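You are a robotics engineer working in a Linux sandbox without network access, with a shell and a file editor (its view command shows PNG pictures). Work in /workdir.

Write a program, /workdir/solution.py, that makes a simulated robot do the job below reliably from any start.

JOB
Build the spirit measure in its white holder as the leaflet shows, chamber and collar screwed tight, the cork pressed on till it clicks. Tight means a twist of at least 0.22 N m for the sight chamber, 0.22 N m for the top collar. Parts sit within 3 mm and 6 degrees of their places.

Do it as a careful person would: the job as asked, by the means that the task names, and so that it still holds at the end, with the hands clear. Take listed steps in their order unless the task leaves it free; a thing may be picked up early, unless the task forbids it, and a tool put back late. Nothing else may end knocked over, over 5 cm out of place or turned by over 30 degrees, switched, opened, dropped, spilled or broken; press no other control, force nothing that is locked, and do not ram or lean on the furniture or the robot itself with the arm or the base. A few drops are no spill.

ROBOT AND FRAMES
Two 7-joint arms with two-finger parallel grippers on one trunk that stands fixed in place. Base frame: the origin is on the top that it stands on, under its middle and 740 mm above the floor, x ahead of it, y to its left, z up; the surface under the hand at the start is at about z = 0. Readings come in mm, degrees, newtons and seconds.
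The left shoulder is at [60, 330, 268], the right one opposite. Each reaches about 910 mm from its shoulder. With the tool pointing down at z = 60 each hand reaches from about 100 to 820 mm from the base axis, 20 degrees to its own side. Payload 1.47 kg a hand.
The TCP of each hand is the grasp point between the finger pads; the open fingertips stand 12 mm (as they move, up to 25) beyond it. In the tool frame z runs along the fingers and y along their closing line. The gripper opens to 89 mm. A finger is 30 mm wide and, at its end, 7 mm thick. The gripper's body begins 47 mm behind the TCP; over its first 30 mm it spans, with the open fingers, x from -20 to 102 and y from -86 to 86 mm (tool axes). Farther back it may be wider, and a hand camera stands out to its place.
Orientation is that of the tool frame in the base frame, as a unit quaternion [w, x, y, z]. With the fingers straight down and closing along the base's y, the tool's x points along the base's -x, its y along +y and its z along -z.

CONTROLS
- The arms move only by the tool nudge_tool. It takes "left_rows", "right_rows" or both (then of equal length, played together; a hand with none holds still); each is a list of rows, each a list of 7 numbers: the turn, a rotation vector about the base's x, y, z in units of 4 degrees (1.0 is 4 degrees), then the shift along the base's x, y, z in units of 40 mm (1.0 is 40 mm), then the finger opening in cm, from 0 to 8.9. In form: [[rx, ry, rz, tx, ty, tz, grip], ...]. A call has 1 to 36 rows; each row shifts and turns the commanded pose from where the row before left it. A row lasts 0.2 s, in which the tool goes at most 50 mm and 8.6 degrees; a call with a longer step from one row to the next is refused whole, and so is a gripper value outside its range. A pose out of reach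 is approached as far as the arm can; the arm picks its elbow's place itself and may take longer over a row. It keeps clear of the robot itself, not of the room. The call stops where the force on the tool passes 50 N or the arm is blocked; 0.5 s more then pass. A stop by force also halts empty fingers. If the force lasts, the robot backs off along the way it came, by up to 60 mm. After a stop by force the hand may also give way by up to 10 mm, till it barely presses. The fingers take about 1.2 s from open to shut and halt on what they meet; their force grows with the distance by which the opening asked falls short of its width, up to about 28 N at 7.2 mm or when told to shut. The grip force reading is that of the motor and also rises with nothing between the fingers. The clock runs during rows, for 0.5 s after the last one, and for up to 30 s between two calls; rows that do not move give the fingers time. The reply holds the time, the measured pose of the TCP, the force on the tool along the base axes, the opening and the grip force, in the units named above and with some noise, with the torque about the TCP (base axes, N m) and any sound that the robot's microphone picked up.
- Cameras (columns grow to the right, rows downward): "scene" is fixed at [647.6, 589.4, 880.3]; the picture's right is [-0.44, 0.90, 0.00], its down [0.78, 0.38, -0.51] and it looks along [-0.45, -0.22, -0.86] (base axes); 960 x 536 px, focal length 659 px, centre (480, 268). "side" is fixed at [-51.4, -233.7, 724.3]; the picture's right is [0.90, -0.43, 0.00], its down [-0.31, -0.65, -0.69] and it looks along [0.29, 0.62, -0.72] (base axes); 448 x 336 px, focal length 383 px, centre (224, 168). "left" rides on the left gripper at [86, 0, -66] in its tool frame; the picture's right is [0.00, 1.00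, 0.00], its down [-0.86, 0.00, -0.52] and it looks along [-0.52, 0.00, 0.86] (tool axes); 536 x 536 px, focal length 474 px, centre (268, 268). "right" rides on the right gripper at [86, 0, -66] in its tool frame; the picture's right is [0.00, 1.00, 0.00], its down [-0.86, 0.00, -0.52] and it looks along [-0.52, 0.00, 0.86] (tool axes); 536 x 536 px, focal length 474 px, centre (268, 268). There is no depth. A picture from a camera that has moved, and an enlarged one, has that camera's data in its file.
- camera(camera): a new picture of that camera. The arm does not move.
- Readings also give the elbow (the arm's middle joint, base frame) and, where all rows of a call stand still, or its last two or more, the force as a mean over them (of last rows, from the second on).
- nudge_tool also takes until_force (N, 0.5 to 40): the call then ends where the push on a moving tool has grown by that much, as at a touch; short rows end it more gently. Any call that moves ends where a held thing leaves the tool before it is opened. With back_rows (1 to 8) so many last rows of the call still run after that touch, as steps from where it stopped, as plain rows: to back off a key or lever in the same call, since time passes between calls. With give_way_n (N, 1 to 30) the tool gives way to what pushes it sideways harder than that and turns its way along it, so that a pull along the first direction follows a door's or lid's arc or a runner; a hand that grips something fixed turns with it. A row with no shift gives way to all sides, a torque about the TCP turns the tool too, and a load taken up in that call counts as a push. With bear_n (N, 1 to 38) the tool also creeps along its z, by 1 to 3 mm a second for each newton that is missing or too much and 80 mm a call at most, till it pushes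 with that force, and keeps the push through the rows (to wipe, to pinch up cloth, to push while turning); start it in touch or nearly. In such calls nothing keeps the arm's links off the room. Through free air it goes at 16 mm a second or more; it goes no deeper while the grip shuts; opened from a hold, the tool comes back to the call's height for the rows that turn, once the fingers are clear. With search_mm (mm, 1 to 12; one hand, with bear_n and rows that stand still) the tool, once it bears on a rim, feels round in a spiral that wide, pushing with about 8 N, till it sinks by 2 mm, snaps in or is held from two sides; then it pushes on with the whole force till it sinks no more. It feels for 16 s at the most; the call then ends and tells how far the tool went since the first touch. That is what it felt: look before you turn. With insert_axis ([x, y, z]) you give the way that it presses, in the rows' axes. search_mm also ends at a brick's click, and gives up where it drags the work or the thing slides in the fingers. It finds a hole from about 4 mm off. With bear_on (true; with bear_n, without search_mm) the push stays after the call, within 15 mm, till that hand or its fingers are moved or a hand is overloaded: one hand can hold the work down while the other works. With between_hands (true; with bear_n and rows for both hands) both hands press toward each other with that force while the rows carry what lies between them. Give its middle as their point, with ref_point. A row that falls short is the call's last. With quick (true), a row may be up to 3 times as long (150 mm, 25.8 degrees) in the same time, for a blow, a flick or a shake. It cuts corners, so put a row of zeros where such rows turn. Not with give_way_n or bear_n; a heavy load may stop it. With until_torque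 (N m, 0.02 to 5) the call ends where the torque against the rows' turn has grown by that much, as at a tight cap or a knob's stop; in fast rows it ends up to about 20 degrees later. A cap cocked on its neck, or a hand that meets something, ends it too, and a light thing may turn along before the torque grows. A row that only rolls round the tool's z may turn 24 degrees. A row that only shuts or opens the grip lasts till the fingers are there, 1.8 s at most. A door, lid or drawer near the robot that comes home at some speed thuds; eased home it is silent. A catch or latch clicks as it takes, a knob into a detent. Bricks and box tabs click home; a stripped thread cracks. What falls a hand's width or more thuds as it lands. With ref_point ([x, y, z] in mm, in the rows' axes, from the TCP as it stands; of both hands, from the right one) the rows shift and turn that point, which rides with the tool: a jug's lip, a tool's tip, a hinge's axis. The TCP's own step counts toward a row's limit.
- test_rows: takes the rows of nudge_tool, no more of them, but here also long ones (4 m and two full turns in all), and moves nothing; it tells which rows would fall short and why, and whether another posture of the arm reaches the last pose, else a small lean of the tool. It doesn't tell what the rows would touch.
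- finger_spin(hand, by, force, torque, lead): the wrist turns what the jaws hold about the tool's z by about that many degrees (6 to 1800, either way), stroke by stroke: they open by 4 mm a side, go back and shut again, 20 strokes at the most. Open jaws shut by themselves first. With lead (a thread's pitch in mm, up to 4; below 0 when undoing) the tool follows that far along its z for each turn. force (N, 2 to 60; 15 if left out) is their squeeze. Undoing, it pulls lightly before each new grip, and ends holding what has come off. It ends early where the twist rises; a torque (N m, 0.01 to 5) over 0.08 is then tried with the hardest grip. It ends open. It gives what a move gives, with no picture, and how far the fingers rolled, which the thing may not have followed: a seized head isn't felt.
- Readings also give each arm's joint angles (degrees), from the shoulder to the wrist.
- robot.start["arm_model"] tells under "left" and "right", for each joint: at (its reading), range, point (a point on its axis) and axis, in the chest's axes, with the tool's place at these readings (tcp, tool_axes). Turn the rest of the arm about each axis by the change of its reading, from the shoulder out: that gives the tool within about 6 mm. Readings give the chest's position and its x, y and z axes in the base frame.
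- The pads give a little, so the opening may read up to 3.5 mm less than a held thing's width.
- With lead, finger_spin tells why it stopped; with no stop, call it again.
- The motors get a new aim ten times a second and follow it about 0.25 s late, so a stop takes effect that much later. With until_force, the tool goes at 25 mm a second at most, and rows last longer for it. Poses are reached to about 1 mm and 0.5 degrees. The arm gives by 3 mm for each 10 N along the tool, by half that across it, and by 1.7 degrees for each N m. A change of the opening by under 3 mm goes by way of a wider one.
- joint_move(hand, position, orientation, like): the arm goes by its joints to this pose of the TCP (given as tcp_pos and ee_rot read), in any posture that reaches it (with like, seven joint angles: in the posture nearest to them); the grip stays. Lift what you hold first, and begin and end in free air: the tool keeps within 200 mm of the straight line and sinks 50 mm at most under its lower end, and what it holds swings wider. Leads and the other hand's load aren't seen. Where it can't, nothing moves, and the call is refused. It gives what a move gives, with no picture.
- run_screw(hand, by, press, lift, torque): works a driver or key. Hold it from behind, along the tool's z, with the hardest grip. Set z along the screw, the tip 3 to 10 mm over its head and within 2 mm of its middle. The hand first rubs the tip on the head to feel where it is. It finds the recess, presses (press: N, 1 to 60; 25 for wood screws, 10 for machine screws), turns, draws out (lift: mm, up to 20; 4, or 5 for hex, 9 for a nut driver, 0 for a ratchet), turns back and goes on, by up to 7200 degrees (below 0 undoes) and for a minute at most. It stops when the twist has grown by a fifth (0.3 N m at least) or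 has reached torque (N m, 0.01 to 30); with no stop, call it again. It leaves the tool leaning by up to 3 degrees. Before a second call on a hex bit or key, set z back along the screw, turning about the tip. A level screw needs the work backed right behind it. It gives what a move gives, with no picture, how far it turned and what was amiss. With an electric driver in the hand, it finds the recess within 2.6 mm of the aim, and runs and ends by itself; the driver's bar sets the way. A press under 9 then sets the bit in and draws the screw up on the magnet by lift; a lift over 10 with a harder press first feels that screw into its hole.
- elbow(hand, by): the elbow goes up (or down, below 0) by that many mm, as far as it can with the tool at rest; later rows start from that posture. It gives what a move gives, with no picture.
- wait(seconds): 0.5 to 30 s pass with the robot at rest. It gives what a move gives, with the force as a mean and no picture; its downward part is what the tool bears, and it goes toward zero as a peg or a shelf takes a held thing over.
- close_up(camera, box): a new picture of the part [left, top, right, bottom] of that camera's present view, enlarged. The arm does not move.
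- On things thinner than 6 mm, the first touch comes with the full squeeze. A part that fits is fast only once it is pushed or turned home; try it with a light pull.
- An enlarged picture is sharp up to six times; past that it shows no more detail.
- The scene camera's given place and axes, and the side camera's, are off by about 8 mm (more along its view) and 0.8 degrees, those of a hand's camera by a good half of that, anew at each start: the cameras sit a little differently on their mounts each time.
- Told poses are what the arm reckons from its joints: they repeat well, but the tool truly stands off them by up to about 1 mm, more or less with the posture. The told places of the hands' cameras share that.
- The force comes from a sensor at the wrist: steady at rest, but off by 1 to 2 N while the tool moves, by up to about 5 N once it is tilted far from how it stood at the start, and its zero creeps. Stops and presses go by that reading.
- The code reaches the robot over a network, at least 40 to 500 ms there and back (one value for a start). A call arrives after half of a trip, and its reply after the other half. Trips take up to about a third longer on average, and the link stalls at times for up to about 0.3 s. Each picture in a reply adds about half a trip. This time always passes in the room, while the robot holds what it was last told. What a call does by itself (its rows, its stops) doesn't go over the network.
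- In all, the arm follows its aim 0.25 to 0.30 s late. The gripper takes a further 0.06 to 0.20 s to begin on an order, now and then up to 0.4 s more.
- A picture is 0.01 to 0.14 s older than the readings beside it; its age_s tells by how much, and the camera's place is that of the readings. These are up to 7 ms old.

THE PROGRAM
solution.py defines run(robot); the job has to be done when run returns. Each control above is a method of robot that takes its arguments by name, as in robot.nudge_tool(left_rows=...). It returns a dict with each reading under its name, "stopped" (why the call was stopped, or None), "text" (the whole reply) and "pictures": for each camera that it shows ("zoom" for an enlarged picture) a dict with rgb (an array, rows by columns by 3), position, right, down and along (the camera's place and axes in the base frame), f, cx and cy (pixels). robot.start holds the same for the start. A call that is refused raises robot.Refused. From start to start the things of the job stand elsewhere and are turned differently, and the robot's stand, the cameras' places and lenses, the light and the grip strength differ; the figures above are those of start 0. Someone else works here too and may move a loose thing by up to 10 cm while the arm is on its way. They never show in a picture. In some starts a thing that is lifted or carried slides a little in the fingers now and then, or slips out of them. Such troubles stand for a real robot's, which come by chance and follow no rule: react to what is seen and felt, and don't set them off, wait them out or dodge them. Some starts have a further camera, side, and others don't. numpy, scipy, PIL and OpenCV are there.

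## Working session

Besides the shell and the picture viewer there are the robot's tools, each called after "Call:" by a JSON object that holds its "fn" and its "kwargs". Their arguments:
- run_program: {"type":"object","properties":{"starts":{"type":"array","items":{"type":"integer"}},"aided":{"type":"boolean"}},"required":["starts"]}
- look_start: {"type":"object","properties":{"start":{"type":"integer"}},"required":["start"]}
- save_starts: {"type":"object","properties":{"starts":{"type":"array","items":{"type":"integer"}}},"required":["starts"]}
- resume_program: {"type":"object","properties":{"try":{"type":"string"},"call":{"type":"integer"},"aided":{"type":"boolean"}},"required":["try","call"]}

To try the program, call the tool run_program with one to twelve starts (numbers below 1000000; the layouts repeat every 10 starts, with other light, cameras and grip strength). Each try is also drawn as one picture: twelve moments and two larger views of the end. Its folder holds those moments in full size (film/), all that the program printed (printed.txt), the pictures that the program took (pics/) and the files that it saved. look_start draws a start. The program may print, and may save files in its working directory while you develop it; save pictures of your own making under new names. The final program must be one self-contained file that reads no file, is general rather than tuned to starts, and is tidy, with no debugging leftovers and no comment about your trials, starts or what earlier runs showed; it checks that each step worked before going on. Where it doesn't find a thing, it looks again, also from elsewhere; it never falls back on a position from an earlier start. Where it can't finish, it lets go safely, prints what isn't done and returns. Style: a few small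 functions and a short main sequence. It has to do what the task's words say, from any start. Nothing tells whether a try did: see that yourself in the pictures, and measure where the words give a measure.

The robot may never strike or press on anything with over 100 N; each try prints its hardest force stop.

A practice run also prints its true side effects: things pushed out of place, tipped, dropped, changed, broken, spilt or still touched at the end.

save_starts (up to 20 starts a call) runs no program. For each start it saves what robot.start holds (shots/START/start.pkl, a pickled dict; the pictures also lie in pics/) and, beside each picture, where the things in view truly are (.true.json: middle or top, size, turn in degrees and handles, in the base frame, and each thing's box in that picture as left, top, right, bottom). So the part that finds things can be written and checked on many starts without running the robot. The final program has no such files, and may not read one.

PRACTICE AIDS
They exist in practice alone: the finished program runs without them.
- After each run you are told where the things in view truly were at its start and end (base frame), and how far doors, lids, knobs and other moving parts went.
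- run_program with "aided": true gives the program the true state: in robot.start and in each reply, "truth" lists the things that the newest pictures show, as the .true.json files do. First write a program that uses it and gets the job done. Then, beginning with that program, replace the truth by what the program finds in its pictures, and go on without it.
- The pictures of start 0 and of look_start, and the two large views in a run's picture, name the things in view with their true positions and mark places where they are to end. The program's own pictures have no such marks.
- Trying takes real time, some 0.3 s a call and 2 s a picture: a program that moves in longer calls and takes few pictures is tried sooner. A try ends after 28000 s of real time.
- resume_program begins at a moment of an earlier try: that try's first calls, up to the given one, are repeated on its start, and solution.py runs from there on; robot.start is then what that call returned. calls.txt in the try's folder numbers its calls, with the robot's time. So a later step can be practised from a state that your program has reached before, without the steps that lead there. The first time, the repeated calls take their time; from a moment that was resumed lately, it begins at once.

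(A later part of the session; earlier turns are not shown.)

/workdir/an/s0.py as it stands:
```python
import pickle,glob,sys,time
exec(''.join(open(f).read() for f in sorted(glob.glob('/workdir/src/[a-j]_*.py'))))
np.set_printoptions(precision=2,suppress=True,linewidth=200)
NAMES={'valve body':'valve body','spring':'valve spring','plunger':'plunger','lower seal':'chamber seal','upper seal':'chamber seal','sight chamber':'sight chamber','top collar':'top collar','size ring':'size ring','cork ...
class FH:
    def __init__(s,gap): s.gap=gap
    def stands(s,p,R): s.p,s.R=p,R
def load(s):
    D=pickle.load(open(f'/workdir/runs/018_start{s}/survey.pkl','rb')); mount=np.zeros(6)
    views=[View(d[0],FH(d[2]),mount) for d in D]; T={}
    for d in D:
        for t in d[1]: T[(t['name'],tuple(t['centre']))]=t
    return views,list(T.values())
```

```bash
cd /workdir && cat src/h_look.py src/i_grip.py
```

```text
# ---------------------------------------------------------------- looking

STATIONS = [(220, 125), (250, 78), (440, 52), (250, 26), (440, 17),
            (440, -18), (250, -26), (440, -53), (330, -72), (200, -105)]  # distance and bearing from the arm's base


def overviews(eye, offset):
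    """Wide views from stations on two arcs about the arm's base, each with what was last seen from there."""
    pairs = []
    for radius, bearing in STATIONS:
        spot = eye.hand.arm.shoulder * [1, 1, 0] + turn(2, bearing + offset)[:, 0] * (radius + 3 * offset)
        poses = [eye.facing(spot, tool(yaw, -28), 480) for yaw in range(0, 360, 30)]
        poses, earlier = eye.seen.get((bearing, offset), (poses, None))
        with suppress(NoWay):
            pose, view = poses[eye.hand.go(poses)], eye.wide()
            eye.seen[bearing, offset] = [pose], view.shades
            pairs.append((view, view.shades if earlier is None else earlier))
    if len(pairs) < 3:
        raise Trouble('the table cannot be looked over')
    return pairs


def look_round(eye, thing, distances, size=0):
    """Close views of a thing, each from another side, and from farther off where there is no room."""
    views, ways = [], grid(range(0, 360, 30), (0, -20, 20), (0, 70, 160))
    costs = np.abs(ways[:, 1]) / 12 + ways[:, 2] / 14
    for distance in distances:
        poses = [eye.facing(thing.middle, tool(yaw, pitch), distance + farther) for yaw, pitch, farther in ways]
        chosen = eye.hand.go(poses, costs + eye.blocked(thing, poses))
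        views.append(eye.close(thing.middle, max(size, thing.shape.size + 22)))
        costs = costs + 40 * short(np.abs((ways[:, 0] - ways[chosen, 0] + 180) % 360 - 180), 100)
    return views


def best_fit(thing, poses, views, others, spread, **options):
    """Fits a thing from each pose and look-alike roll, and leaves it where most edges speak for it; gives the match."""
    for share in (1, .5):
        tried = []
        for (p, R), roll in product(poses, thing.shape.rolls):
            thing.p, thing.R = p, R @ turn(2, roll)
            match = fit([thing], views, np.multiply(spread, share), others, thing.R, **options)
            shown = sum(len(view.outline([thing], others, 1)[0]) for view in views)
            tried.append((max(match - LIKELY, 0) * shown * (thing.floor > -8) + match, match, thing.p, thing.R))
        _, match, thing.p, thing.R = max(tried, key=lambda entry: entry[0])
        poses = [(thing.p, thing.R)]
    return match


def freedom(part, shift, rise, tilt):
    """A spread for fitting a part along its own axes."""
    return [shift, shift, rise, tilt, tilt, 30 if isinstance(part.shape, Coil) else 4 * (len(part.shape.boxes) > 0)]


def upright(part):
    """The least turn that stands a part upright."""
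    return Rot.align_vectors([UP], [part.R[:, 2]])[0].as_matrix()


def rest(part):
    """Takes a part that is nearly upright, or nearly on the table, the holder's plate or a stub, to be so."""
    if lean(part.R) < 3:
        part.R = upright(part) @ part.R
    levels = np.array([0, PLATE, STUB]) - part.floor
    part.p = part.p + UP * levels[np.abs(levels) < 2.5].sum()


def inspect(eye, part, poses, others):
    """Looks at a part from two sides, where it is thought to be in one of these poses; gives the match."""
    part.p, part.R = poses[0]
    match = best_fit(part, poses, look_round(eye, part, (300, 300)), others, freedom(part, 3, 3, 5))
    rest(part)
    return match


def find_holder(eye, holder, survey):
    """Finds the holder, and on it how the camera truly sits on the hand."""
    for _, _, poses in survey.search(holder)[:3]:
        holder.p, holder.R = poses[0]
        views = look_round(eye, holder, (210, 260, 210, 260)) + [overview.view for overview in survey.views]
        if best_fit(holder, poses, views, [], [3, 3, 0, 0, 0, 3], loose=[3, 3, 7, .4, .4, .4]) > LIKELY:
            return survey.chart()
        eye.mount[:], holder.p = 0, None
    raise Trouble('the holder was not found')


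def find_part(eye, part, survey, trusted):
    """Finds a part where it last was or where the survey suggests; a trusted one that shows unmoved is left at that."""
    places, found = [poses for _, _, poses in survey.search(part)[:6]], [(SURE - .04, None, part.R)]
    if part.p is not None:
        if trusted and any(norm(p - part.p) < 4 and R[:, 2] @ part.R[:, 2] > .9 for p, R in sum(places[:2], [])):
            return
        places.insert(0, [(part.p, part.R)])
    for poses in places:
        with suppress(NoWay):
            found.append((inspect(eye, part, poses, survey.known), part.p, part.R))
        if found[-1][0] > SURE:
            break
    _, part.p, part.R = max(found, key=lambda entry: entry[0])


# ---------------------------------------------------------------- taking and putting

PITCHES = 0, 10, 20, 30, 44, 75, 90, 103, 116, 130, -10, -20, -30, -44, -58, -75, -90, -103, -116, -130


def grasp(part, R):
    """The pose for gripping a part with the tool axes R, as far down on it as its hold and its support allow."""
    hold, axis = part.hold, part.R[:, 2]
    z = tip(hold.width)
    corners = np.array([[11, 0, z - 4], [-11, 0, z - 4]]) @ R.T
    p = part.p - R @ [9 * hold.edge * np.clip(-3 * R[2, 0], -1, 1), hold.aside, z - 10]
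    start = hold.low if lean(part.R) < 45 else max(0, (hold.low + hold.high) / 2 - 20)
    p = p + axis * (hold.width / 2 if hold.ends else start + 5.5 - ((p + corners - part.p) @ axis).min())
    return p + UP * max(0, max(part.floor + min(start, 0) + 5.5, 4.3) - (p + corners)[:, 2].min()), R


def grips(part):
    """Tool axes that can take a part, with the angles at which they meet its axis."""
    if part.hold.ends:
        return [(tool(heading(part.R[:, 2]) + yaw, pitch), 90) for yaw, pitch in product((90, 270), range(-60, 61, 15))]
    yaws = heading(part.R[:, 2]) * (lean(part.R) > 1) + np.arange(0, 360, 15)
    pitches = [pitch for pitch in PITCHES if abs(pitch) >= 20 or not part.hold.aside]
    ways = [(upright(part).T @ tool(yaw, pitch), pitch) for yaw, pitch in product(yaws, pitches)]
    return [(R, pitch) for R, pitch in ways if abs(R[2, 1]) < .2 and lean(R) > 118]


def check_grip(eye, part, view=None):
    """Measures how the part sits in the fingers."""
    hand, view = eye.hand, view or eye.close(part.middle, part.shape.size + 16)
    if part.fixing == 'rubber' and not part.hold.aside:
        axis = part.R[:, 2]
        across = unit(np.cross(hand.R[:, 1], axis))
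        part.R, part.squash[1] = np.c_[across, np.cross(axis, across), axis], hand.gap / 38.9
    elif hand.gap < hand.grip + 1:
        raise Trouble(f'the {part.name} is not in the fingers')
    pose, tried = (part.p, part.R), []
    for spread in ([1.2, .4, 1.5, .5, 3, 0], [4, .5, 6, 1, 14, 0]):
        part.p, part.R = pose
        fit([part], [view], spread, axes=hand.R)
        tried.append((fit([part], [view], freedom(part, .3, .3, .5), axes=part.R), part.p, part.R))
        if tried[0][0] > SURE:
            break
    match, part.p, part.R = max(tried, key=lambda entry: entry[0])
    if match < LIKELY:
        part.p, part.R = pose
        raise Trouble(f'the {part.name} is not seen in the fingers')


def over(part, p, R):
    """The pose on the way into a grasp from which the camera takes a last look."""
    return p + retreat(R) / retreat(R)[2] * (part.top + 28 - p[2]), R


def holds_for(part):
    """The holds that suit a part as it is now, followed by makeshift ones that only serve to fetch it."""
    holds, height = [hold for hold in part.holds if hold.low > -2 or part.floor > STUB - 2], part.shape.height
    if height > 20 and lean(part.R) < 45:
        holds.append(replace(holds[0], low=max(0, holds[0].low - 15), edge=-1))
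    elif height > 20 and lean(part.R) < 135:
        holds += [replace(holds[0], width=height, edge=edge, ends=True) for edge in (1, -1)]
    return holds


def approach(eye, part):
    """Chooses a hold and goes over the part; gives the tool's axes and their angle to the part's, if there is a way."""
    hand = eye.hand
    for hold in holds_for(part):
        part.hold = hold
        hand.jaws(hold.opening)
        ways = grips(part)
        poses = [grasp(part, R) for R, _ in ways]
        costs = eye.blocked(part, [over(part, *pose) for pose in poses])
        costs += [abs(pitch) / 10 + 9 * (abs(pitch) > 30) + 9 * (abs(pitch) > 60) for _, pitch in ways]
        if not part.base.base:
            Q = part.base.R @ part.R.T
            costs += [hand.arm.effort(part.base.p + Q @ (p - part.p) + 20 * UP, Q @ R) for p, R in poses]
        with suppress(NoWay):
            return ways[hand.go(poses, costs, 85, part)]


def pick(eye, part, R):
    """Takes a last look at a part from over it, and grips and lifts it with the tool axes R."""
    hand = eye.hand
    hand.glide(*over(part, *grasp(part, R)), 5, until_force=5)
    view = eye.close(part.middle, part.shape.size + 18)
    if fit([part], [view], [1.5, 1.5, .4, 0, 0, 2], hand.room.known(part)) < LIKELY:
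        raise Trouble(f'the {part.name} is no longer where it was')
    p, _ = grasp(part, R)
    hand.glide(over(part, p, R)[0] - 4 * retreat(R), R)
    if not hand.glide(p, R, 3, until_force=4) and norm(hand.p - p) > 3:
        raise Trouble(f'something is in the way of the fingers at the {part.name}')
    hand.jaws(part.hold.width - part.hold.squeeze)
    off = (part.world(UP * part.shape.height / 2) - hand.p) @ R[:, 1]
    part.p, hand.held = part.p + R[:, 1] * (part.hold.aside - off), part
    hand.glide(hand.aim[0] + UP * (14 if part.floor < 30 else 60), pace=4)
    rise(hand, 70 if part.floor < 45 else 20)
    check_grip(eye, part)


def take(eye, part, built):
    """Takes up a part or, if it is hemmed in, its nearest loose neighbour; tells whether it can be built in as held."""
    def distance(thing):
        return norm(thing.middle - part.middle)
    for thing in sorted(eye.hand.room.known(*built), key=distance):
        way = thing.base and distance(thing) < 130 and approach(eye, thing)
        if way:
            ready = thing is part and lean(part.R) < 45 and abs(way[1]) <= 30 and part.hold.edge > 0
            pick(eye, thing, way[0])
            return ready
    raise Trouble(f'the {part.name} cannot be reached')


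def onto(hand, foot, yaw=0):
    """The tool pose that has the held part upright with its foot there, turned by yaw."""
    Q = turn(2, yaw) @ upright(hand.held)
    return foot + Q @ (hand.p - hand.held.p), Q @ hand.R


def lower(hand, z, force=4):
    """Lowers the held part till it is down at the height z or meets something."""
    for slack, pace in ((14, 4), (0, 1)):
        drop = hand.held.floor - z - slack
        if drop > 1 and not hand.glide(hand.aim[0] - UP * drop, pace=pace, until_force=force):
            break


def rise(hand, by=75):
    hand.glide(hand.aim[0] + retreat(hand.R) * by, pace=15)


def release(hand):
    """Opens the fingers and draws them off the part."""
    part, hand.held = hand.held, None
    part.squash[1] = 1
    hand.jaws(part.hold.opening)
    rise(hand)


def free_spot(hand):
    """A bare place on the table: with room around it, easy to reach, and away from the edge where the robot stands."""
    taken = np.any([~hand.room.bare] + [footprint(thing, 4) for thing in hand.room.known(hand.held)], 0)
    reach = norm(CELLS - hand.arm.shoulder * [1, 1, 0], axis=2)
    faults = [80 - distance_to(taken), np.abs(reach - 310) - 60, 220 - norm(CELLS, axis=2), .3 * (140 - CELLS[..., 0])]
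    cost = np.maximum(faults, 0).sum(0) + norm(CELLS - hand.held.p, axis=2) / 40
    return CELLS[np.unravel_index(cost.argmin(), cost.shape)]


def resting(hand, spot, Q):
    """The tool pose that has the held part, turned by Q, resting with its middle over the spot."""
    part = hand.held
    lowest = ((part.world(part.shape.rims) - hand.p) @ Q[2]).min()
    return spot - np.r_[Q[:2] @ (part.middle - hand.p), lowest], Q @ hand.R


def set_down(eye):
    """Puts the held part on a free spot: upright if the grip allows, else lying so that the next grip will."""
    hand, part, spot = eye.hand, eye.hand.held, free_spot(eye.hand)
    yaws, Q, costs = np.arange(0, 360, 15), upright(part), 0
    standing = lean(Q @ hand.R) > 116
    if not standing:
        laid = turn(1, 90) @ turn(2, np.array([90, 270]) - heading(Q @ hand.R[:, 1])) @ Q
        Q = turn(2, -heading(part.R[:, 2])) if part.hold.ends else max(laid, key=lambda Q: lean(Q @ hand.R))
        later = [(spot + turn(2, yaw) @ [16, 0, 28], tool(yaw, -46)) for yaw in yaws]
        costs = 12 * short(hand.clearance(later, part), 14) + [hand.arm.effort(*pose) for pose in later]
    hand.go([resting(hand, spot, turn(2, yaw) @ Q) for yaw in yaws], costs, 50, part)
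    with suppress(Trouble):
        check_grip(eye, part)
    hand.glide(*resting(hand, spot + UP * 24, upright(part) if standing else np.eye(3)), pace=8, until_force=3)
    lower(hand, -10, 3)
    release(hand)
    part.p = part.p - UP * part.floor
```

```bash
cd /workdir && cat src/j_build.py src/x_dev.py ex/inject.py
```

```text
# ---------------------------------------------------------------- building

def seat_pose(part):
    """Where a part belongs, given where its base stands."""
    base = part.base
    R = base.R if base.base is None else upright(base) @ base.R
    return base.world(UP * (part.seat - base.seat)), R


def mouth_of(part):
    """Where a part first meets its base."""
    return part.base.world(UP * part.base.shape.height)


def sits(part, beside=2.5, above=1.8, tilt=5):
    """Whether a part is so near its seat."""
    off = part.p - seat_pose(part)[0]
    return norm(off[:2]) < beside and -1.8 < off[2] < above and lean(part.R) < tilt


def perches(part):
    """The poses in which a part may sit on the measure: home, just set on, or a ring hanging askew."""
    p, R = seat_pose(part)
    askew = [(mouth_of(part) + Q @ [1, 0, -6.5], Q @ turn(1, 30)) for Q in turn(2, np.arange(0, 360, 60))]
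    return [(p, R), (p + 9 * UP, R)] + (askew if part.shape.height < 12 else [])


def seen_on_measure(eye, part, views):
    """Finds how a part sits on the measure; if it is not there, its place is unknown."""
    others = eye.hand.room.known(part)
    match = best_fit(part, perches(part), views, others, freedom(part, 2, 4, 8))
    pale = part.fixing == 'rubber' and max(view.redness(part, others) for view in views) < .45
    if match < SURE or pale or not sits(part, 15, 45, 60):
        part.p = None
    return part.p is not None


def measure(eye, part):
    """Checks how a part has come to sit on the measure; from further sides if one picture leaves doubt."""
    part.p, part.R = seat_pose(part)[0] + UP * 9 * (part.loose and part.fixing == 'thread'), upright(part) @ part.R
    view, pose = eye.close(part.middle, part.shape.size + 30), (part.p, part.R)
    match = best_fit(part, [pose], [view], eye.hand.room.known(part), freedom(part, .8, 1.5, 2))
    if match < SURE or not sits(part, 2.5, 11, 2):
        part.p, part.R = pose
        if not seen_on_measure(eye, part, look_round(eye, part, (200, 200))):
            raise Trouble(f'the {part.name} is not seen on the measure')


def sight_base(eye, part, view, built):
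    """Fits what the part goes onto, along with what is fast on that."""
    base, loose = part.base, [thing for thing in built if thing.name in ('spring', 'plunger')]
    group = [base] if base in loose or not built else [thing for thing in built if thing not in loose]
    poses = [(thing.p, thing.R) for thing in group]
    if fit(group, [view], [.8, .8, .3, .3, .3, .5], eye.hand.room.known(*group)) < LIKELY - .07:
        raise Trouble(f'the {base.name} is not as it was left')
    for thing, (p, _) in zip(group, poses):
        thing.p = np.r_[thing.p[:2], thing.seat]


def line_up(eye, part, built, height):
    """Brings the held part just over this height above its base, by a picture that shows both."""
    hand = eye.hand
    for look in (True, False):
        yaw = 0 if built else heading(part.base.R[:, 0]) - heading(part.R[:, 0])
        hand.glide(*onto(hand, np.r_[mouth_of(part)[:2], height + (8 if look else 4)], yaw), pace=4, until_force=4)
        if look:
            view = eye.close((part.middle + mouth_of(part)) / 2, part.shape.size + 28 + part.p[2] - mouth_of(part)[2])
            check_grip(eye, part, view)
            sight_base(eye, part, view, built)


def ease_down(eye, part):
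    """Lowers a seal over its spigot. Where its rim catches it tips, and is then shifted towards its high side."""
    hand, mouth = eye.hand, mouth_of(part)
    for z in (mouth[2] - 3, mouth[2] - 5.5, part.seat + 6):
        hand.glide(*onto(hand, np.r_[mouth[:2], z]), pace=1)
        try:
            check_grip(eye, part)
        except Trouble:
            return
        if lean(part.R) > 3:
            mouth = mouth - unit(part.R[:, 2] * [1, 1, 0]) * min(lean(part.R) / 10, .8)


def insert(eye, part, built):
    """Lowers a rigid part till it rests in or on its base."""
    for _ in range(3):
        line_up(eye, part, built, mouth_of(part)[2])
        lower(eye.hand, part.seat - 2, 9 if part.fixing == 'click' else 4)
        if part.p[2] < (mouth_of(part)[2] - 1.5 if part.fixing == 'thread' else part.seat + 5):
            return
    raise Trouble(f'the {part.name} does not go onto the {part.base.name}')


def put_on(eye, part, built):
    """Carries the held part to the measure, sets it on and lets it go."""
    hand, top = eye.hand, max(thing.top for thing in [part.base, *built])
    yaws = range(0, 360, 15) if built else [heading(part.base.R[:, 0]) - heading(part.R[:, 0])]
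    room = hand.clearance([onto(hand, seat_pose(part)[0], yaw) for yaw in yaws], part, part.base, *built)
    costs = np.where(room > 0, 8 * short(room, 14), np.inf)
    hand.go([onto(hand, np.r_[part.base.p[:2], top + 8], yaw) for yaw in yaws], costs, 22, part)
    check_grip(eye, part)
    hand.heard = ''
    if part.hold.aside:
        line_up(eye, part, built, top - 3)
    elif part.fixing == 'rubber':
        line_up(eye, part, built, mouth_of(part)[2])
        ease_down(eye, part)
    else:
        insert(eye, part, built)
    release(hand)


def screw(eye, part):
    """Turns a part that has been set on till it is tight; one that went tight short of its seat is first undone."""
    hand = eye.hand
    hand.jaws(part.hold.opening)
    part.R = upright(part) @ part.R
    poses = [grasp(part, tool(yaw)) for yaw in range(0, 360, 30)]
    if not hand.glide(*poses[hand.go(poses, rise=60, target=part)], pace=4, until_force=5):
        raise Trouble(f'something is in the way of the fingers at the {part.name}')
    if not part.loose:
        hand.call('finger_spin', hand=hand.side, by=-1080, force=25, torque=2 * TIGHT, lead=-3)
    for _ in range(4):
        stop = hand.call('finger_spin', hand=hand.side, by=1260, force=15, torque=TIGHT, lead=3)['stopped'] or ''
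        hand.aim, hand.grip, part.loose = (hand.p, hand.R), hand.gap, 'rose to the torque' not in stop
        if stop:
            break
    rise(hand)


def press(eye, part):
    """Pushes a part home with the fingertips, one of them on its highest side."""
    hand = eye.hand
    hand.jaws(2 * part.shape.outline[:, 0].min() + (.4 if part.fixing == 'rubber' else -6))
    home = seat_pose(part)[0] + UP * (part.shape.height + tip(hand.gap))
    yaws = heading(part.R[:, 2]) + np.arange(90, 450, 180 if lean(part.R) > 4 else 30)
    hand.go([(home + UP * 34, tool(yaw)) for yaw in yaws], rise=30, target=part)
    hand.glide(home + UP * (part.top - part.seat - part.shape.height + 4), pace=4, until_force=4)
    hand.glide(home - UP * 5, pace=1, until_force=14)
    rise(hand)


def add(eye, part, built):
    """Brings one part home from wherever it is, step by step as the pictures show it."""
    for _ in range(9):
        if sits(part) and not part.loose:
            return
        if part.fixing == 'thread' and sits(part, 3, 11, 6):
            screw(eye, part)
        elif part.fixing in ('rubber', 'click') and sits(part, 3, 11, 12):
            press(eye, part)
        elif take(eye, part, built):
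            put_on(eye, part, built)
        else:
            set_down(eye)
            continue
        if part.fixing == 'click' and 'snap' in eye.hand.heard:
            part.loose = False
        measure(eye, part)
    raise Trouble(f'the {part.name} does not go home')


def review(eye, part, built):
    """After a setback, sees whether the part has got onto the measure and the loose ones on top are still there."""
    pose, (part.p, part.R) = (part.p, part.R), seat_pose(part)
    views = look_round(eye, part, (260, 260), 150)
    if not seen_on_measure(eye, part, views) and pose[0] is not None and pose[0][2] < 40:
        part.p, part.R = pose
    for thing in built[::-1]:
        covered = any(cap.base is thing or cap.fixing == 'thread' and cap.seat >= thing.seat - 6 for cap in built)
        if not covered and not (seen_on_measure(eye, thing, views) and sits(thing, 4, 5, 12)):
            built.remove(thing)


def locate(eye, holder, parts, built):
    """Looks the table over, and finds the holder and the parts that are not built in."""
    room, due = eye.hand.room, next(part for part in parts if part not in built)
    eye.hand.jaws(89)
    survey = Survey(overviews(eye, 12 * (eye.hand.whim % 3 == 2)), eye.hand.arm.shoulder)
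    room.chart(survey.bare | survey.mat)
    if holder.p is None:
        find_holder(eye, holder, survey)
    else:
        review(eye, due, built)
    survey.learn(holder, *built)
    plainest_first = sorted(parts, key=lambda part: -abs(part.tint[1]) - part.shape.size / 1000)
    for part in (part for part in plainest_first if part not in built):
        if part.p is None or part.floor < 40:
            find_part(eye, part, survey, part is not due)
        if part.p is not None:
            survey.learn(part)
    room.bare = survey.bare
    room.chart(survey.bare | survey.mat)


def build(eye, holder, parts, built):
    """Finds what is still to be built in, and adds it part by part."""
    locate(eye, holder, parts, built)
    for part in (part for part in parts if part not in built):
        if part.p is None:
            raise Trouble(f'the {part.name} was not found')
        add(eye, part, built)
        built.append(part)


def let_go(eye):
    """Puts down whatever the hand still holds, on a free spot or else right there, and lifts the hand clear."""
    hand, part = eye.hand, eye.hand.held
    with suppress(*SETBACKS):
        rise(hand, 40)
        if part:
            if hand.gap < hand.grip + 1.5:
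                check_grip(eye, part)
            set_down(eye)
    if hand.held:
        with suppress(*SETBACKS):
            if hand.gap > hand.grip + 1.5:
                lower(hand, -10, 3)
                release(hand)
        hand.held, part.p, part.squash[1] = None, None, 1


def park(hand):
    """Takes the idle arm out of the other's way."""
    with suppress(Trouble):
        hand.go([(np.array([330., -520, 400]), tool(yaw)) for yaw in (90, 120, 150, 180)])


def run(robot):
    holder, built = make_holder(), []
    parts = make_parts(holder)
    room = Room([holder, *parts])
    park(Hand(robot, 'right', room))
    eye = Eye(Hand(robot, 'left', room))
    for attempt in range(ATTEMPTS):
        eye.hand.whim = attempt
        try:
            build(eye, holder, parts, built)
        except SETBACKS as why:
            print('Setback:', why)
        let_go(eye)
        if len(built) == len(parts):
            return
    print('Not done:', ', '.join(part.name for part in parts if part not in built))


# ---- development only
import pickle, time, sys, traceback
np.set_printoptions(precision=1,suppress=True,linewidth=250)
_f=open('log.txt','w'); _T0=time.time(); DEV=dict(all={},n=0,calls=0,truth=[],t=0,fits=[],depth=0,eye=None)
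def log(*a): print(*a,file=_f,flush=True)
NAMES={'valve body':'valve body','spring':'valve spring','plunger':'plunger','lower seal':'chamber seal','upper seal':'chamber seal','sight chamber':'sight chamber','top collar':'top collar','size ring':'size ring','cork':'bottle cork'}
class Spy:
    def __init__(s,r): s._r=r; s.start=r.start; s.Refused=r.Refused
    def __getattr__(s,k):
        def f(**a):
            DEV['calls']+=1
            try: r=getattr(s._r,k)(**a)
            except s._r.Refused as e: log('    REFUSED',k,np.round(a.get('like',0)),e); raise
            if r.get('truth') and r.get('pictures'):
                DEV['truth']=r['truth']
                for x in r['truth']: DEV['all'][x['name'],tuple(np.round(np.array(x['centre'])/15)) if 'seal' in x['name'] and 'centre' in x else 0]=x
            if k=='test_rows' and 'short' in r['text']: log('    test_rows',r['text'][:200])
            if 'left_tcp_pos' in r and k!='test_rows':
                DEV['t']=r['t']; h=a.get('hand') or ('right' if 'right_rows' in a else 'left'); R=Rot.from_quat(np.roll(r[h+'_ee_rot'],-1)).as_matrix()
                log(f"    #{DEV['calls']} {r['t']:.0f}s {k[:5]} {a.get('until_force','')} p={np.array(r[h+'_tcp_pos'])} lean={180-lean(R):.0f} yaw={heading(-R[:,0]):.0f} gap={r[h+'_finger_gap']} g={r[h+'_gripper_force']} F={np.array(r[h+'_contact_force'])}",('q=%s'%np.round(r[h+'_joint angles']).astype(int)+(' OFF %s'%np.round(a['like']) if np.abs(np.subtract(a['like'],r[h+'_joint angles'])).max()>20 else '') if k=='joint_move' else ''),(r['stopped'] or '')[:90],r.get('heard') or '',r.get('fingers rolled') or '')
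            return r
        return f
def draw(view,things,others,tag):
    im=(255*(view.rgb/255.)**.75).astype(np.uint8).copy()
    try: P,N=view.outline(things,others,1.2)
    except Exception: P=np.zeros((0,3))
    for q in view.project(P): cv2.circle(im,tuple(np.round(q*16).astype(int)),12,(0,255,0),-1,cv2.LINE_AA,4)
    im=im[::-1,::-1,::-1].copy(); cv2.putText(im,tag,(3,28),0,.5,(0,255,255),1)
    DEV['n']+=1; cv2.imwrite(f"v{DEV['n']:03d}.jpg",im,[1,80])
def tell(tag,m,things,views,others,p0):
    t=things[0]; tr=[x for x in DEV['truth'] if x['name']==NAMES.get(t.name)]; s=''
    if tr:
        c=t.world((t.shape.rims.max(0)+t.shape.rims.min(0))/2); x=min(tr,key=lambda x:norm(c-x['centre'])); s=f"ERR={c-x['centre']} tilt={x['tilt']}"
    log(f"  FIT {tag} {t.name} v{DEV['n']+1} m={m:.2f} p={t.p} d={t.p-p0} lean={lean(t.R):.1f} yaw={heading(t.R[:,0]):.0f}",s)
    for v in views[:4]: draw(v,things,others,f'{tag} {t.name} {m:.2f}')
_fit=fit
def fit(things,views,spread,others=(),*a,**k):
    p0=things[0].p.copy(); m=_fit(things,views,spread,others,*a,**k); who=sys._getframe(1).f_code.co_name
    if who=='best_fit': DEV['fits'].append(round(m,2))
    elif who!='check_grip' or spread[0]<1: tell(who,m,things,views,others,p0)
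    return m
_best=best_fit
def best_fit(thing,poses,views,others,*a,**k):
    DEV['fits']=[]; m=_best(thing,poses,views,others,*a,**k); tell(sys._getframe(1).f_code.co_name+str(DEV['fits']).replace(' ',''),m,[thing],views,others,poses[0][0])
    if thing.name=='holder': log('  MOUNT',np.round(views[0].mount*100)); pickle.dump([dict(rgb=v.rgb,f=v.f,centre=v.centre,axes=v.axes,at=v.at,mount=v.mount,fing=[(f.shape.boxes,f.R,f.p) for f in v.fingers]) for v in views]+[(thing.p,thing.R),DEV['truth']],open('cal.pkl','wb'))
    return m
_red=View.redness
def redness(s,t,o): r=_red(s,t,o); log(f'  RED {r:.2f}'); return r
View.redness=redness
_search=Survey.search
def search(s,thing):
    r=_search(s,thing); log('  SEARCH',thing.name,[(round(float(p[1]),2),*p[0][:2].astype(int).tolist(),int(lean(p[2][0][1]))) for p in r[:4]]); return r
Survey.search=search
def traced(name):
    f=globals()[name]
    def g(*a,**k):
        part=next((x.name for x in a if isinstance(x,Thing)),'')
        log(f"{name.upper()} {part} call {DEV['calls']} t={DEV['t']:.0f} real={time.time()-_T0:.0f}")
        if name=='locate': DEV['all']={}
        if name in('add','locate'):
            e=a[0]; pickle.dump(dict(things=[(t.p,t.R) for t in e.hand.room.things],inland=np.float16(e.hand.room.inland),bare=e.hand.room.bare,grip=e.hand.grip,aim=e.hand.aim,mount=e.mount,built=[t.name for t in (a[2] if name=='add' else a[3])],loose=[t.loose for t in e.hand.room.things],whim=e.hand.whim,start={k:v for k,v in e.hand.robot.start.items() if k in('arm_model','pictures','chest position')}),open(f"state_{DEV['calls']}.pkl",'wb'))
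        try: r=f(*a,**k)
        except Trouble as e: log(f'  TROUBLE in {name}: {e}'); raise
        except Exception: log(traceback.format_exc()); raise
        if name=='locate': room=a[0].hand.room; cv2.imwrite(f"chart_{DEV['calls']}.png",np.clip(128-room.inland*4,0,255).astype(np.uint8)[::-1,::-1])
        return r
    globals()[name]=g
for _n in 'locate add take pick set_down put_on press screw let_go review'.split(): traced(_n)
_ov=overviews
def overviews(eye,offset):
    T={}; views=_ov(eye,offset)
    pickle.dump(dict(views=[vdict(v) for v,_ in views],truth=list(DEV['all'].values()),holder=(eye.hand.room.things[0].p,eye.hand.room.things[0].R)),open(f"survey_{DEV['calls']}.pkl",'wb')); return views
def vdict(v): return dict(rgb=v.rgb,f=v.f,centre=v.centre,axes=v.axes,at=v.at,mount=v.mount.copy(),fing=[(f.shape.boxes,f.R,f.p) for f in v.fingers])
_cg=check_grip
def check_grip(eye,part,view=None):
    p,R=part.p,part.R; _cg(eye,part,view); a=np.degrees(np.arccos(min(1,R[:,2]@part.R[:,2]))); d=(part.middle-p-R@part.shape.middle)@eye.hand.R
    if norm(d)>2 or a>4: log('  SLID',part.name,d,round(a,1))
_vw=Eye.view
def _view(s,pic):
    p=s.hand.p; v=_vw(s,pic); d=(s.hand.p-p)@s.hand.R
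    if norm(d)>.8: log('  JUMP',d)
    return v
Eye.view=_view
_lw=lower
def lower(hand,z,force=4):
    part=hand.held; a=part.p-mouth_of(part); _lw(hand,z,force)
    if norm(a[:2])<9: log('  LOWER',part.name,a[:2],(part.p-mouth_of(part))[:2],round(part.p[2]-part.seat,1))
_run=run
def run(robot):
    try: _run(Spy(robot))
    except Exception: log(traceback.format_exc()); raise
    import resource; log(f"END t={DEV['t']:.0f} real={time.time()-_T0:.0f} calls={DEV['calls']} mem={resource.getrusage(0).ru_maxrss//1000}"); print(f"t={DEV['t']:.0f} real={time.time()-_T0:.0f} calls={DEV['calls']}")
_put=put_on; INJ={}
def put_on(eye,part,built):
    hand=eye.hand
    if not INJ:
        rng=INJ['rng']=np.random.default_rng(int(abs(hand.robot.start['pictures']['scene']['position'][0])*1000))
        names=[t.name for t in hand.room.things[1:]]; INJ['left']=set(rng.choice(names,4,replace=False)); log('INJECT plan',INJ['left'])
    for x in DEV['all'].values():
        if x['name']=='drying board': INJ['board']=x
    if part.name in INJ['left']:
        INJ['left'].discard(part.name); rng=INJ['rng']; top=max(t.top for t in [part.base,*built])
        if 'board' in INJ and rng.random()<BOARD:
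            foot=np.r_[np.array(INJ['board']['centre'][:2])+rng.uniform(-55,55,2),rng.uniform(60,100)]; mode='board'
        else:
            s=rng.uniform(.1,.85); foot=part.p*(1-s)+np.r_[part.base.p[:2],top+30]*s; mode=f'path {s:.2f}'
        try: hand.go([onto(hand,foot,y) for y in range(0,360,15)],0,1,part)
        except NoWay: log('INJECT no way'); return _put(eye,part,built)
        g=hand.grip; Q=spin(hand.R[:,1]*rng.uniform(-25,25)); hand.glide(hand.aim[0],Q@hand.aim[1])
        log('INJECT',part.name,mode,part.p); hand.jaws(part.hold.opening+8); hand.jaws(g)
        raise Trouble(f'INJECTED drop of {part.name} {mode}')
    return _put(eye,part,built)
BOARD=.5
```

```bash
cd /workdir && cat an/d0.py an/lost2.py an/lost.py tools/sub.py tools/sum.sh; ls runs | tail -20; ls an; df -h /workdir | tail -1
```

```text
exec(open('/workdir/an/s0.py').read())
import os,re,json,resource
def mkview(d,mount=None):
    v=View.__new__(View); v.rgb,v.f,v.centre,v.axes,v.at=d['rgb'],d['f'],d['centre'],d['axes'],d['at']; v.mount=d['mount'].copy() if mount is None else mount
    v.fingers=[Thing('f',Shape(boxes=b),R=R,p=p) for b,R,p in d['fing']]
    v.shades=cv2.GaussianBlur(np.log(v.rgb.astype(np.float32)+25),(0,0),1.1); v.slopes=[cv2.Sobel(v.shades,-1,*o,scale=1/8) for o in((1,0),(0,1))]
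    return v
def num(f): return int(re.findall(r'_(\d+)\.pkl',f)[0])
def surveys(run):
    return sorted(glob.glob(f'/workdir/runs/{run}/survey_*.pkl'),key=num)
def state_after(run,n):
    fs=[f for f in sorted(glob.glob(f'/workdir/runs/{run}/state_*.pkl'),key=num) if num(f)>=n]
    return pickle.load(open(fs[0],'rb')) if fs else None
def things_of(st):
    holder=make_holder(); parts=make_parts(holder)
    for t,(p,R) in zip([holder,*parts],st['things']): t.p,t.R=p,R
    return holder,parts,[p for p in parts if p.name in st['built']]
def tool_axes(j): return Rot.from_matrix(np.transpose([j['right'],j['down'],j['along']])@CAMERA_AXES.T).as_matrix()
def pic(run,name,mount,gap=89):
    j=json.load(open(f'/workdir/runs/{run}/pics/{name}.json')); j['rgb']=cv2.imread(f'/workdir/runs/{run}/pics/{name}.png')[...,::-1].copy()
    h=FH(gap); R=tool_axes(j); h.stands(j['position']-R@CAMERA_AT,R)
    return View(j,h,mount)
def draw(view,things,others=(),tag=''):
    im=(255*(view.rgb/255.)**.75).astype(np.uint8).copy()
    P,N=view.outline(things,others,1.2)
    for q in view.project(P): cv2.circle(im,tuple(np.round(q*16).astype(int)),12,(0,255,0),-1,cv2.LINE_AA,4)
    im=im[::-1,::-1,::-1].copy(); cv2.putText(im,tag,(3,28),0,.5,(0,255,255),1); return im
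BASE=np.array([60.,330,268])
class FakeRobot:
    def __init__(s): s.start=pickle.load(open('/workdir/shots/0/start.pkl','rb'))
def scene(run,call):
    st=pickle.load(open(f'/workdir/runs/{run}/state_{call}.pkl','rb')); holder,parts,built=things_of(st); room=Room([holder,*parts])
    room.inland=np.float64(st['inland']); room.bare=st['bare']; hand=Hand(FakeRobot(),'left',room); eye=Eye(hand); eye.mount[:]=st['mount']
    return eye,holder,parts,built
exec(open('/workdir/an/lost.py').read())
def build_survey(run,f,call,name):
    D=pickle.load(open(f,'rb')); D0=pickle.load(open(surveys(run)[0],'rb')); st=pickle.load(open(f'/workdir/runs/{run}/state_{call}.pkl','rb'))
    holder,parts,built=things_of(st); V=[mkview(d) for d in D['views']]; V0=[mkview(d) for d in D0['views']]; pairs=[]
    for v in V:
        v0=min(V0,key=lambda w:norm(w.at-v.at)); pairs.append((v,v0.shades if norm(v0.at-v.at)<3 else v.shades))
    sv=Survey(pairs,BASE); part=next(p for p in parts if p.name==name); sv.learn(holder,*[p for p in parts if p is not part and p.p is not None])
    return sv,part,truth_of(D,name,built),sum(a.shades is not b for a,b in pairs),holder,parts
def centre(t): return t.world((t.shape.rims.max(0)+t.shape.rims.min(0))/2)
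def show(part,places,t):
    out=[]
    for spot,score,poses in places[:3]:
        e=[]
        for part.p,part.R in poses: e.append(f'{norm(centre(part)-t["centre"]):.0f}/{lean(part.R):.0f}')
        out.append(f'{score:.2f}:'+(','.join(e) if min(float(x.split("/")[0]) for x in e)<25 else 'x'))
    return ' | '.join(out)
if sys.argv[0].endswith('lost2.py'):
  for n,(run,f,name,call) in enumerate(cases(sys.argv[1])):
    if n%2!=int(sys.argv[2]): continue
    sv,part,t,k,_,_=build_survey(run,f,call,name); t0=time.time(); a=show(part,sv.search(part),t); t1=time.time()
    b=show(part,sv.search_stray(part),t) if k else '-'
    print(run[-3:],name,'tilt',t['tilt'],'refs',k,f'\n    REST {a} ({t1-t0:.0f}s)\n    STRAY {b} ({time.time()-t1:.0f}s)',flush=True)
exec(open('/workdir/an/d0.py').read())
def cases(pattern):
    """(run, survey file, part name, call of the locate) for the first survey after each injected drop"""
    for d in sorted(glob.glob(f'/workdir/runs/{pattern}')):
        run=d.split('/')[-1]; L=open(d+'/log.txt',errors='ignore').read()
        for m in re.finditer(r'^INJECT (?!plan|no way)([a-z ]+?) (board|path).*?^LOCATE holder call (\d+)',L,re.M|re.S):
            call=int(m[3]); f=[f for f in surveys(run) if num(f)>call]
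            if f: yield run,f[0],m[1],call
def truth_of(D,name,built):
    T=[x for x in D['truth'] if x['name']==NAMES[name] and norm(np.subtract(x['centre'][:2],D['holder'][0][:2]))>3]
    if 'seal' in name: T=[x for x in T if not(x['tilt']==0 and abs(x['centre'][2]-21)<1)] or T
    return T[0] if T else None
if __name__=='__main__' and sys.argv[0].endswith('lost.py'):
    tiles=[]
    for run,f,name,call in cases(sys.argv[1]):
        D=pickle.load(open(f,'rb')); t=truth_of(D,name,None)
        if not t: print(run,name,'no truth'); continue
        c=np.array(t['centre']); print(run,os.path.basename(f),name,c,t['tilt'],t.get('foot_top_z'),'rel holder',(c-D['holder'][0])[:2].round())
        vs=sorted((mkview(d) for d in D['views']),key=lambda v:norm(v.project(c)-[268,220]))[:2]; row=[]
        for v in vs:
            u=v.project(c); row.append(cv2.resize(cv2.getRectSubPix(v.rgb,(110,110),tuple(map(float,u))),(200,200),interpolation=cv2.INTER_CUBIC)[...,::-1])
        im=np.hstack(row).copy(); cv2.putText(im,f'{run[-3:]} {name}',(3,14),0,.5,(0,255,255),1); tiles.append(im)
    tiles+=[tiles[0]*0]*(-len(tiles)%4)
    cv2.imwrite('/tmp/a.png',np.vstack([np.hstack(tiles[i:i+4]) for i in range(0,len(tiles),4)]))
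def sub(p,a,b):
    p='/workdir/src/'+p; s=open(p).read(); assert s.count(a)==1,(p,a,s.count(a)); open(p,'w').write(s.replace(a,b))
#!/bin/bash
# sum.sh run_dir: key events
for d in "$@"; do echo "== $d"; 
grep -aE "SLID|TROUBLE|REFUSED|^PRESS|^LET_GO|^LOCATE|^SET_DOWN|^END|Traceback|Error|MOUNT| OFF " $d/log.txt | cut -c1-170
grep -aE "FIT" $d/log.txt | awk '{for(i=1;i<=NF;i++) if($i ~ /^m=/){m=substr($i,3); if(m+0<0.47) print}}' | cut -c1-170
grep -aE "^    #" $d/log.txt | grep -aE "thud|crack|blocked|left the tool|passed|50 N" | cut -c1-200
cat $d/printed.txt | cut -c1-200
done
038_start122
038_start123
038_start30
039_start118
040_start118
041_start118
042_start30
043_start110
044_start124
044_start125
044_start126
044_start127
044_start128
044_start129
045_start130
045_start131
045_start132
045_start133
045_start134
045_start135
c1.py
c2.py
c3.py
c4.py
c5.py
camat.py
camb.py
camc.py
camd.py
camlib.py
core0.py
d0.py
d1.py
d10.py
d11.py
d12.py
d13.py
d14.py
d15.py
d2.py
d3.py
d4.py
d5.py
d6.py
d7.py
d8.py
d9.py
err.py
fs.py
h1.py
h2.py
h3.py
h4.py
h5.py
hit.py
holders.pkl
lean.py
lost.py
lost2.py
mc.py
noise.py
s0.py
s1.py
s2.py
s3.py
s4.py
s5.py
s6.py
stats.py
track.py
/dev/vda        252G   12G   70G  15% /
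```

```bash
cd /workdir && for d in runs/045*; do echo == $d; grep -E "INJECT |TROUBLE in (locate|add)|^LOCATE|^END" $d/log.txt | cut -c1-150 | head -30; done; ls runs/045_start130* | head -30
```

```text
== runs/045_start130
LOCATE holder call 2 t=5 real=2
INJECT plan {np.str_('lower seal'), np.str_('spring'), np.str_('sight chamber'), np.str_('plunger')}
INJECT spring board [302.7 576.2  71.3]
  TROUBLE in add: INJECTED drop of spring board
LOCATE holder call 148 t=269 real=334
LOCATE holder call 237 t=458 real=578
LOCATE holder call 302 t=628 real=792
LOCATE holder call 388 t=820 real=1036
LOCATE holder call 452 t=995 real=1280
LOCATE holder call 526 t=1197 real=1529
LOCATE holder call 607 t=1385 real=1755
LOCATE holder call 690 t=1585 real=1999
LOCATE holder call 743 t=1743 real=2195
LOCATE holder call 828 t=1942 real=2405
LOCATE holder call 908 t=2141 real=2628
LOCATE holder call 972 t=2318 real=2814
  TROUBLE in locate: the arm was stopped: stopped (left hand): the force on the tool passed its limit at 63 N (the readings are from after the stop); 
LOCATE holder call 1038 t=2478 real=2986
END t=2670 real=3214 calls=1107 mem=564
== runs/045_start131
LOCATE holder call 2 t=4 real=2
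INJECT plan {np.str_('upper seal'), np.str_('top collar'), np.str_('lower seal'), np.str_('cork')}
INJECT lower seal path 0.54 [270.3 518.4 122.8]
  TROUBLE in add: INJECTED drop of lower seal path 0.54
LOCATE holder call 167 t=285 real=340
  TROUBLE in add: the lower seal is no longer where it was
LOCATE holder call 219 t=375 real=452
INJECT upper seal path 0.35 [249.6 599.2 121.8]
  TROUBLE in add: INJECTED drop of upper seal path 0.35
LOCATE holder call 351 t=638 real=762
LOCATE holder call 409 t=747 real=866
LOCATE holder call 476 t=861 real=993
INJECT top collar path 0.51 [275.9 368.7 120.1]
  TROUBLE in add: INJECTED drop of top collar path 0.51
LOCATE holder call 558 t=979 real=1109
LOCATE holder call 640 t=1103 real=1232
  TROUBLE in locate: the arm was stopped: stopped (left hand): the force on the tool passed its limit at 50 N (the readings are from after the stop); 
LOCATE holder call 712 t=1210 real=1329
LOCATE holder call 804 t=1361 real=1458
LOCATE holder call 895 t=1523 real=1598
LOCATE holder call 963 t=1639 real=1708
LOCATE holder call 1034 t=1760 real=1823
LOCATE holder call 1105 t=1881 real=1927
END t=2020 real=2055 calls=1204 mem=551
== runs/045_start132
LOCATE holder call 2 t=4 real=2
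INJECT plan {np.str_('plunger'), np.str_('valve body'), np.str_('spring'), np.str_('lower seal')}
INJECT valve body path 0.20 [344.3 403.5  80.4]
  TROUBLE in add: INJECTED drop of valve body path 0.20
LOCATE holder call 102 t=230 real=276
  TROUBLE in add: the valve body is not seen in the fingers
LOCATE holder call 164 t=369 real=439
INJECT spring board [241.2 552.7  80.4]
  TROUBLE in add: INJECTED drop of spring board
LOCATE holder call 265 t=561 real=654
LOCATE holder call 341 t=771 real=911
LOCATE holder call 415 t=974 real=1180
LOCATE holder call 484 t=1166 real=1410
LOCATE holder call 552 t=1362 real=1650
LOCATE holder call 637 t=1588 real=1896
LOCATE holder call 710 t=1807 real=2135
LOCATE holder call 788 t=2027 real=2351
LOCATE holder call 866 t=2241 real=2563
LOCATE holder call 932 t=2445 real=2775
LOCATE holder call 1012 t=2668 real=2990
END t=2869 real=3212 calls=1076 mem=561
== runs/045_start133
LOCATE holder call 3 t=6 real=3
INJECT plan {np.str_('cork'), np.str_('size ring'), np.str_('valve body'), np.str_('top collar')}
INJECT valve body path 0.78 [309.6 203.5  58.7]
  TROUBLE in add: INJECTED drop of valve body path 0.78
LOCATE holder call 111 t=226 real=286
LOCATE holder call 181 t=416 real=558
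  TROUBLE in locate: the arm was stopped: stopped (left hand): the force on the tool passed its limit at 72 N (the readings are from after the stop); 
LOCATE holder call 237 t=540 real=698
LOCATE holder call 339 t=791 real=988
LOCATE holder call 404 t=964 real=1238
  TROUBLE in locate: the arm was stopped: stopped (right hand): the arm was blocked; the commanded pose is now the measured one
LOCATE holder call 441 t=1040 real=1319
LOCATE holder call 581 t=1308 real=1679
LOCATE holder call 687 t=1517 real=1956
LOCATE holder call 754 t=1697 real=2175
LOCATE holder call 835 t=1889 real=2393
INJECT top collar path 0.54 [181.1 182.4 123.6]
  TROUBLE in add: INJECTED drop of top collar path 0.54
LOCATE holder call 1046 t=2316 real=2815
INJECT size ring path 0.51 [238.9 156.8 140.5]
  TROUBLE in add: INJECTED drop of size ring path 0.51
LOCATE holder call 1128 t=2521 real=3028
INJECT cork board [279.  392.2  97.5]
  TROUBLE in add: INJECTED drop of cork board
LOCATE holder call 1216 t=2655 real=3144
END t=2749 real=3226 calls=1277 mem=624
== runs/045_start134
LOCATE holder call 3 t=6 real=3
INJECT plan {np.str_('upper seal'), np.str_('valve body'), np.str_('spring'), np.str_('plunger')}
INJECT valve body path 0.61 [222.9 262.6  62.5]
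  TROUBLE in add: INJECTED drop of valve body path 0.61
LOCATE holder call 106 t=224 real=268
INJECT spring board [369.3 468.2  78.2]
  TROUBLE in add: INJECTED drop of spring board
LOCATE holder call 227 t=453 real=531
LOCATE holder call 293 t=641 real=767
LOCATE holder call 362 t=836 real=1019
LOCATE holder call 437 t=1020 real=1249
LOCATE holder call 508 t=1212 real=1480
LOCATE holder call 590 t=1422 real=1715
LOCATE holder call 660 t=1625 real=1947
LOCATE holder call 739 t=1848 real=2185
LOCATE holder call 808 t=2042 real=2396
LOCATE holder call 870 t=2226 real=2608
LOCATE holder call 932 t=2404 real=2806
LOCATE holder call 1008 t=2598 real=3007
END t=2801 real=3229 calls=1080 mem=573
== runs/045_start135
LOCATE holder call 2 t=4 real=2
INJECT plan {np.str_('plunger'), np.str_('top collar'), np.str_('lower seal'), np.str_('valve body')}
INJECT valve body path 0.66 [222.  548.8  63. ]
  TROUBLE in add: INJECTED drop of valve body path 0.66
LOCATE holder call 100 t=214 real=258
INJECT plunger board [232.1 663.   83.3]
  TROUBLE in add: INJECTED drop of plunger board
LOCATE holder call 211 t=416 real=499
LOCATE holder call 273 t=540 real=629
LOCATE holder call 352 t=705 real=773
LOCATE holder call 428 t=850 real=904
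LOCATE holder call 491 t=974 real=1023
LOCATE holder call 566 t=1120 real=1153
LOCATE holder call 643 t=1276 real=1287
LOCATE holder call 717 t=1426 real=1414
LOCATE holder call 795 t=1578 real=1541
LOCATE holder call 875 t=1738 real=1677
LOCATE holder call 941 t=1873 real=1782
LOCATE holder call 1020 t=2034 real=1919
END t=2163 real=2039 calls=1085 mem=547
cal.pkl
calls.txt
chart_102.png
chart_1106.png
chart_236.png
chart_301.png
chart_387.png
chart_451.png
chart_525.png
chart_606.png
chart_689.png
chart_742.png
chart_827.png
chart_907.png
chart_971.png
film
film.png
log.txt
pics
printed.txt
solution.py
state_102.pkl
state_1038.pkl
state_128.pkl
state_148.pkl
state_2.pkl
state_237.pkl
state_302.pkl
state_388.pkl
state_452.pkl
```

```bash
cd /workdir && export OMP_NUM_THREADS=1 && cat an/s0.py && python3 an/lost.py '045*'
```

```text
import pickle,glob,sys,time
exec(''.join(open(f).read() for f in sorted(glob.glob('/workdir/src/[a-j]_*.py'))))
np.set_printoptions(precision=2,suppress=True,linewidth=200)
NAMES={'valve body':'valve body','spring':'valve spring','plunger':'plunger','lower seal':'chamber seal','upper seal':'chamber seal','sight chamber':'sight chamber','top collar':'top collar','size ring':'size ring','cork':'bottle cork'}
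class FH:
    def __init__(s,gap): s.gap=gap
    def stands(s,p,R): s.p,s.R=p,R
def load(s):
    D=pickle.load(open(f'/workdir/runs/018_start{s}/survey.pkl','rb')); mount=np.zeros(6)
    views=[View(d[0],FH(d[2]),mount) for d in D]; T={}
    for d in D:
        for t in d[1]: T[(t['name'],tuple(t['centre']))]=t
    return views,list(T.values())
045_start130 survey_177.pkl spring [324. 582.  30.] 82 [19.0, 42.0] rel holder [ 20. 232.]
045_start131 survey_196.pkl lower seal [276. 575.  13.] 0 [10.0, 16.0] rel holder [-29. 125.]
045_start131 survey_380.pkl upper seal [251. 601.  13.] 0 [10.0, 16.0] rel holder [-54. 151.]
045_start131 survey_587.pkl top collar [313. 407.  36.] 55 [0.0, 72.0] rel holder [  8. -43.]
045_start132 survey_131.pkl valve body [357. 441.  25.] 76 [-14.0, 64.0] rel holder [52. 41.]
045_start132 survey_294.pkl spring [238. 552.  34.] 0 [21.0, 47.0] rel holder [-67. 152.]
045_start133 survey_141.pkl valve body [323. 211.  50.] 0 [20.0, 80.0] rel holder [18. 11.]
045_start133 survey_1071.pkl top collar [158. 175.  27.] 0 [0.0, 54.0] rel holder [-147.  -25.]
045_start133 survey_1158.pkl size ring [243. 156.   6.] 0 [0.0, 11.0] rel holder [-62. -44.]
045_start133 survey_1245.pkl cork [264. 399.  23.] 0 [10.0, 36.0] rel holder [-41. 199.]
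045_start134 survey_136.pkl valve body [222. 345.  25.] 76 [-14.0, 64.0] rel holder [-83.  45.]
045_start134 survey_250.pkl spring [350. 473.  17.] 90 [8.0, 27.0] rel holder [ 45. 173.]
045_start135 survey_129.pkl valve body [181. 551.  30.] 0 [0.0, 60.0] rel holder [-74.   1.]
045_start135 survey_234.pkl plunger [232. 662.  35.] 0 [10.0, 60.0] rel holder [-23. 112.]
```

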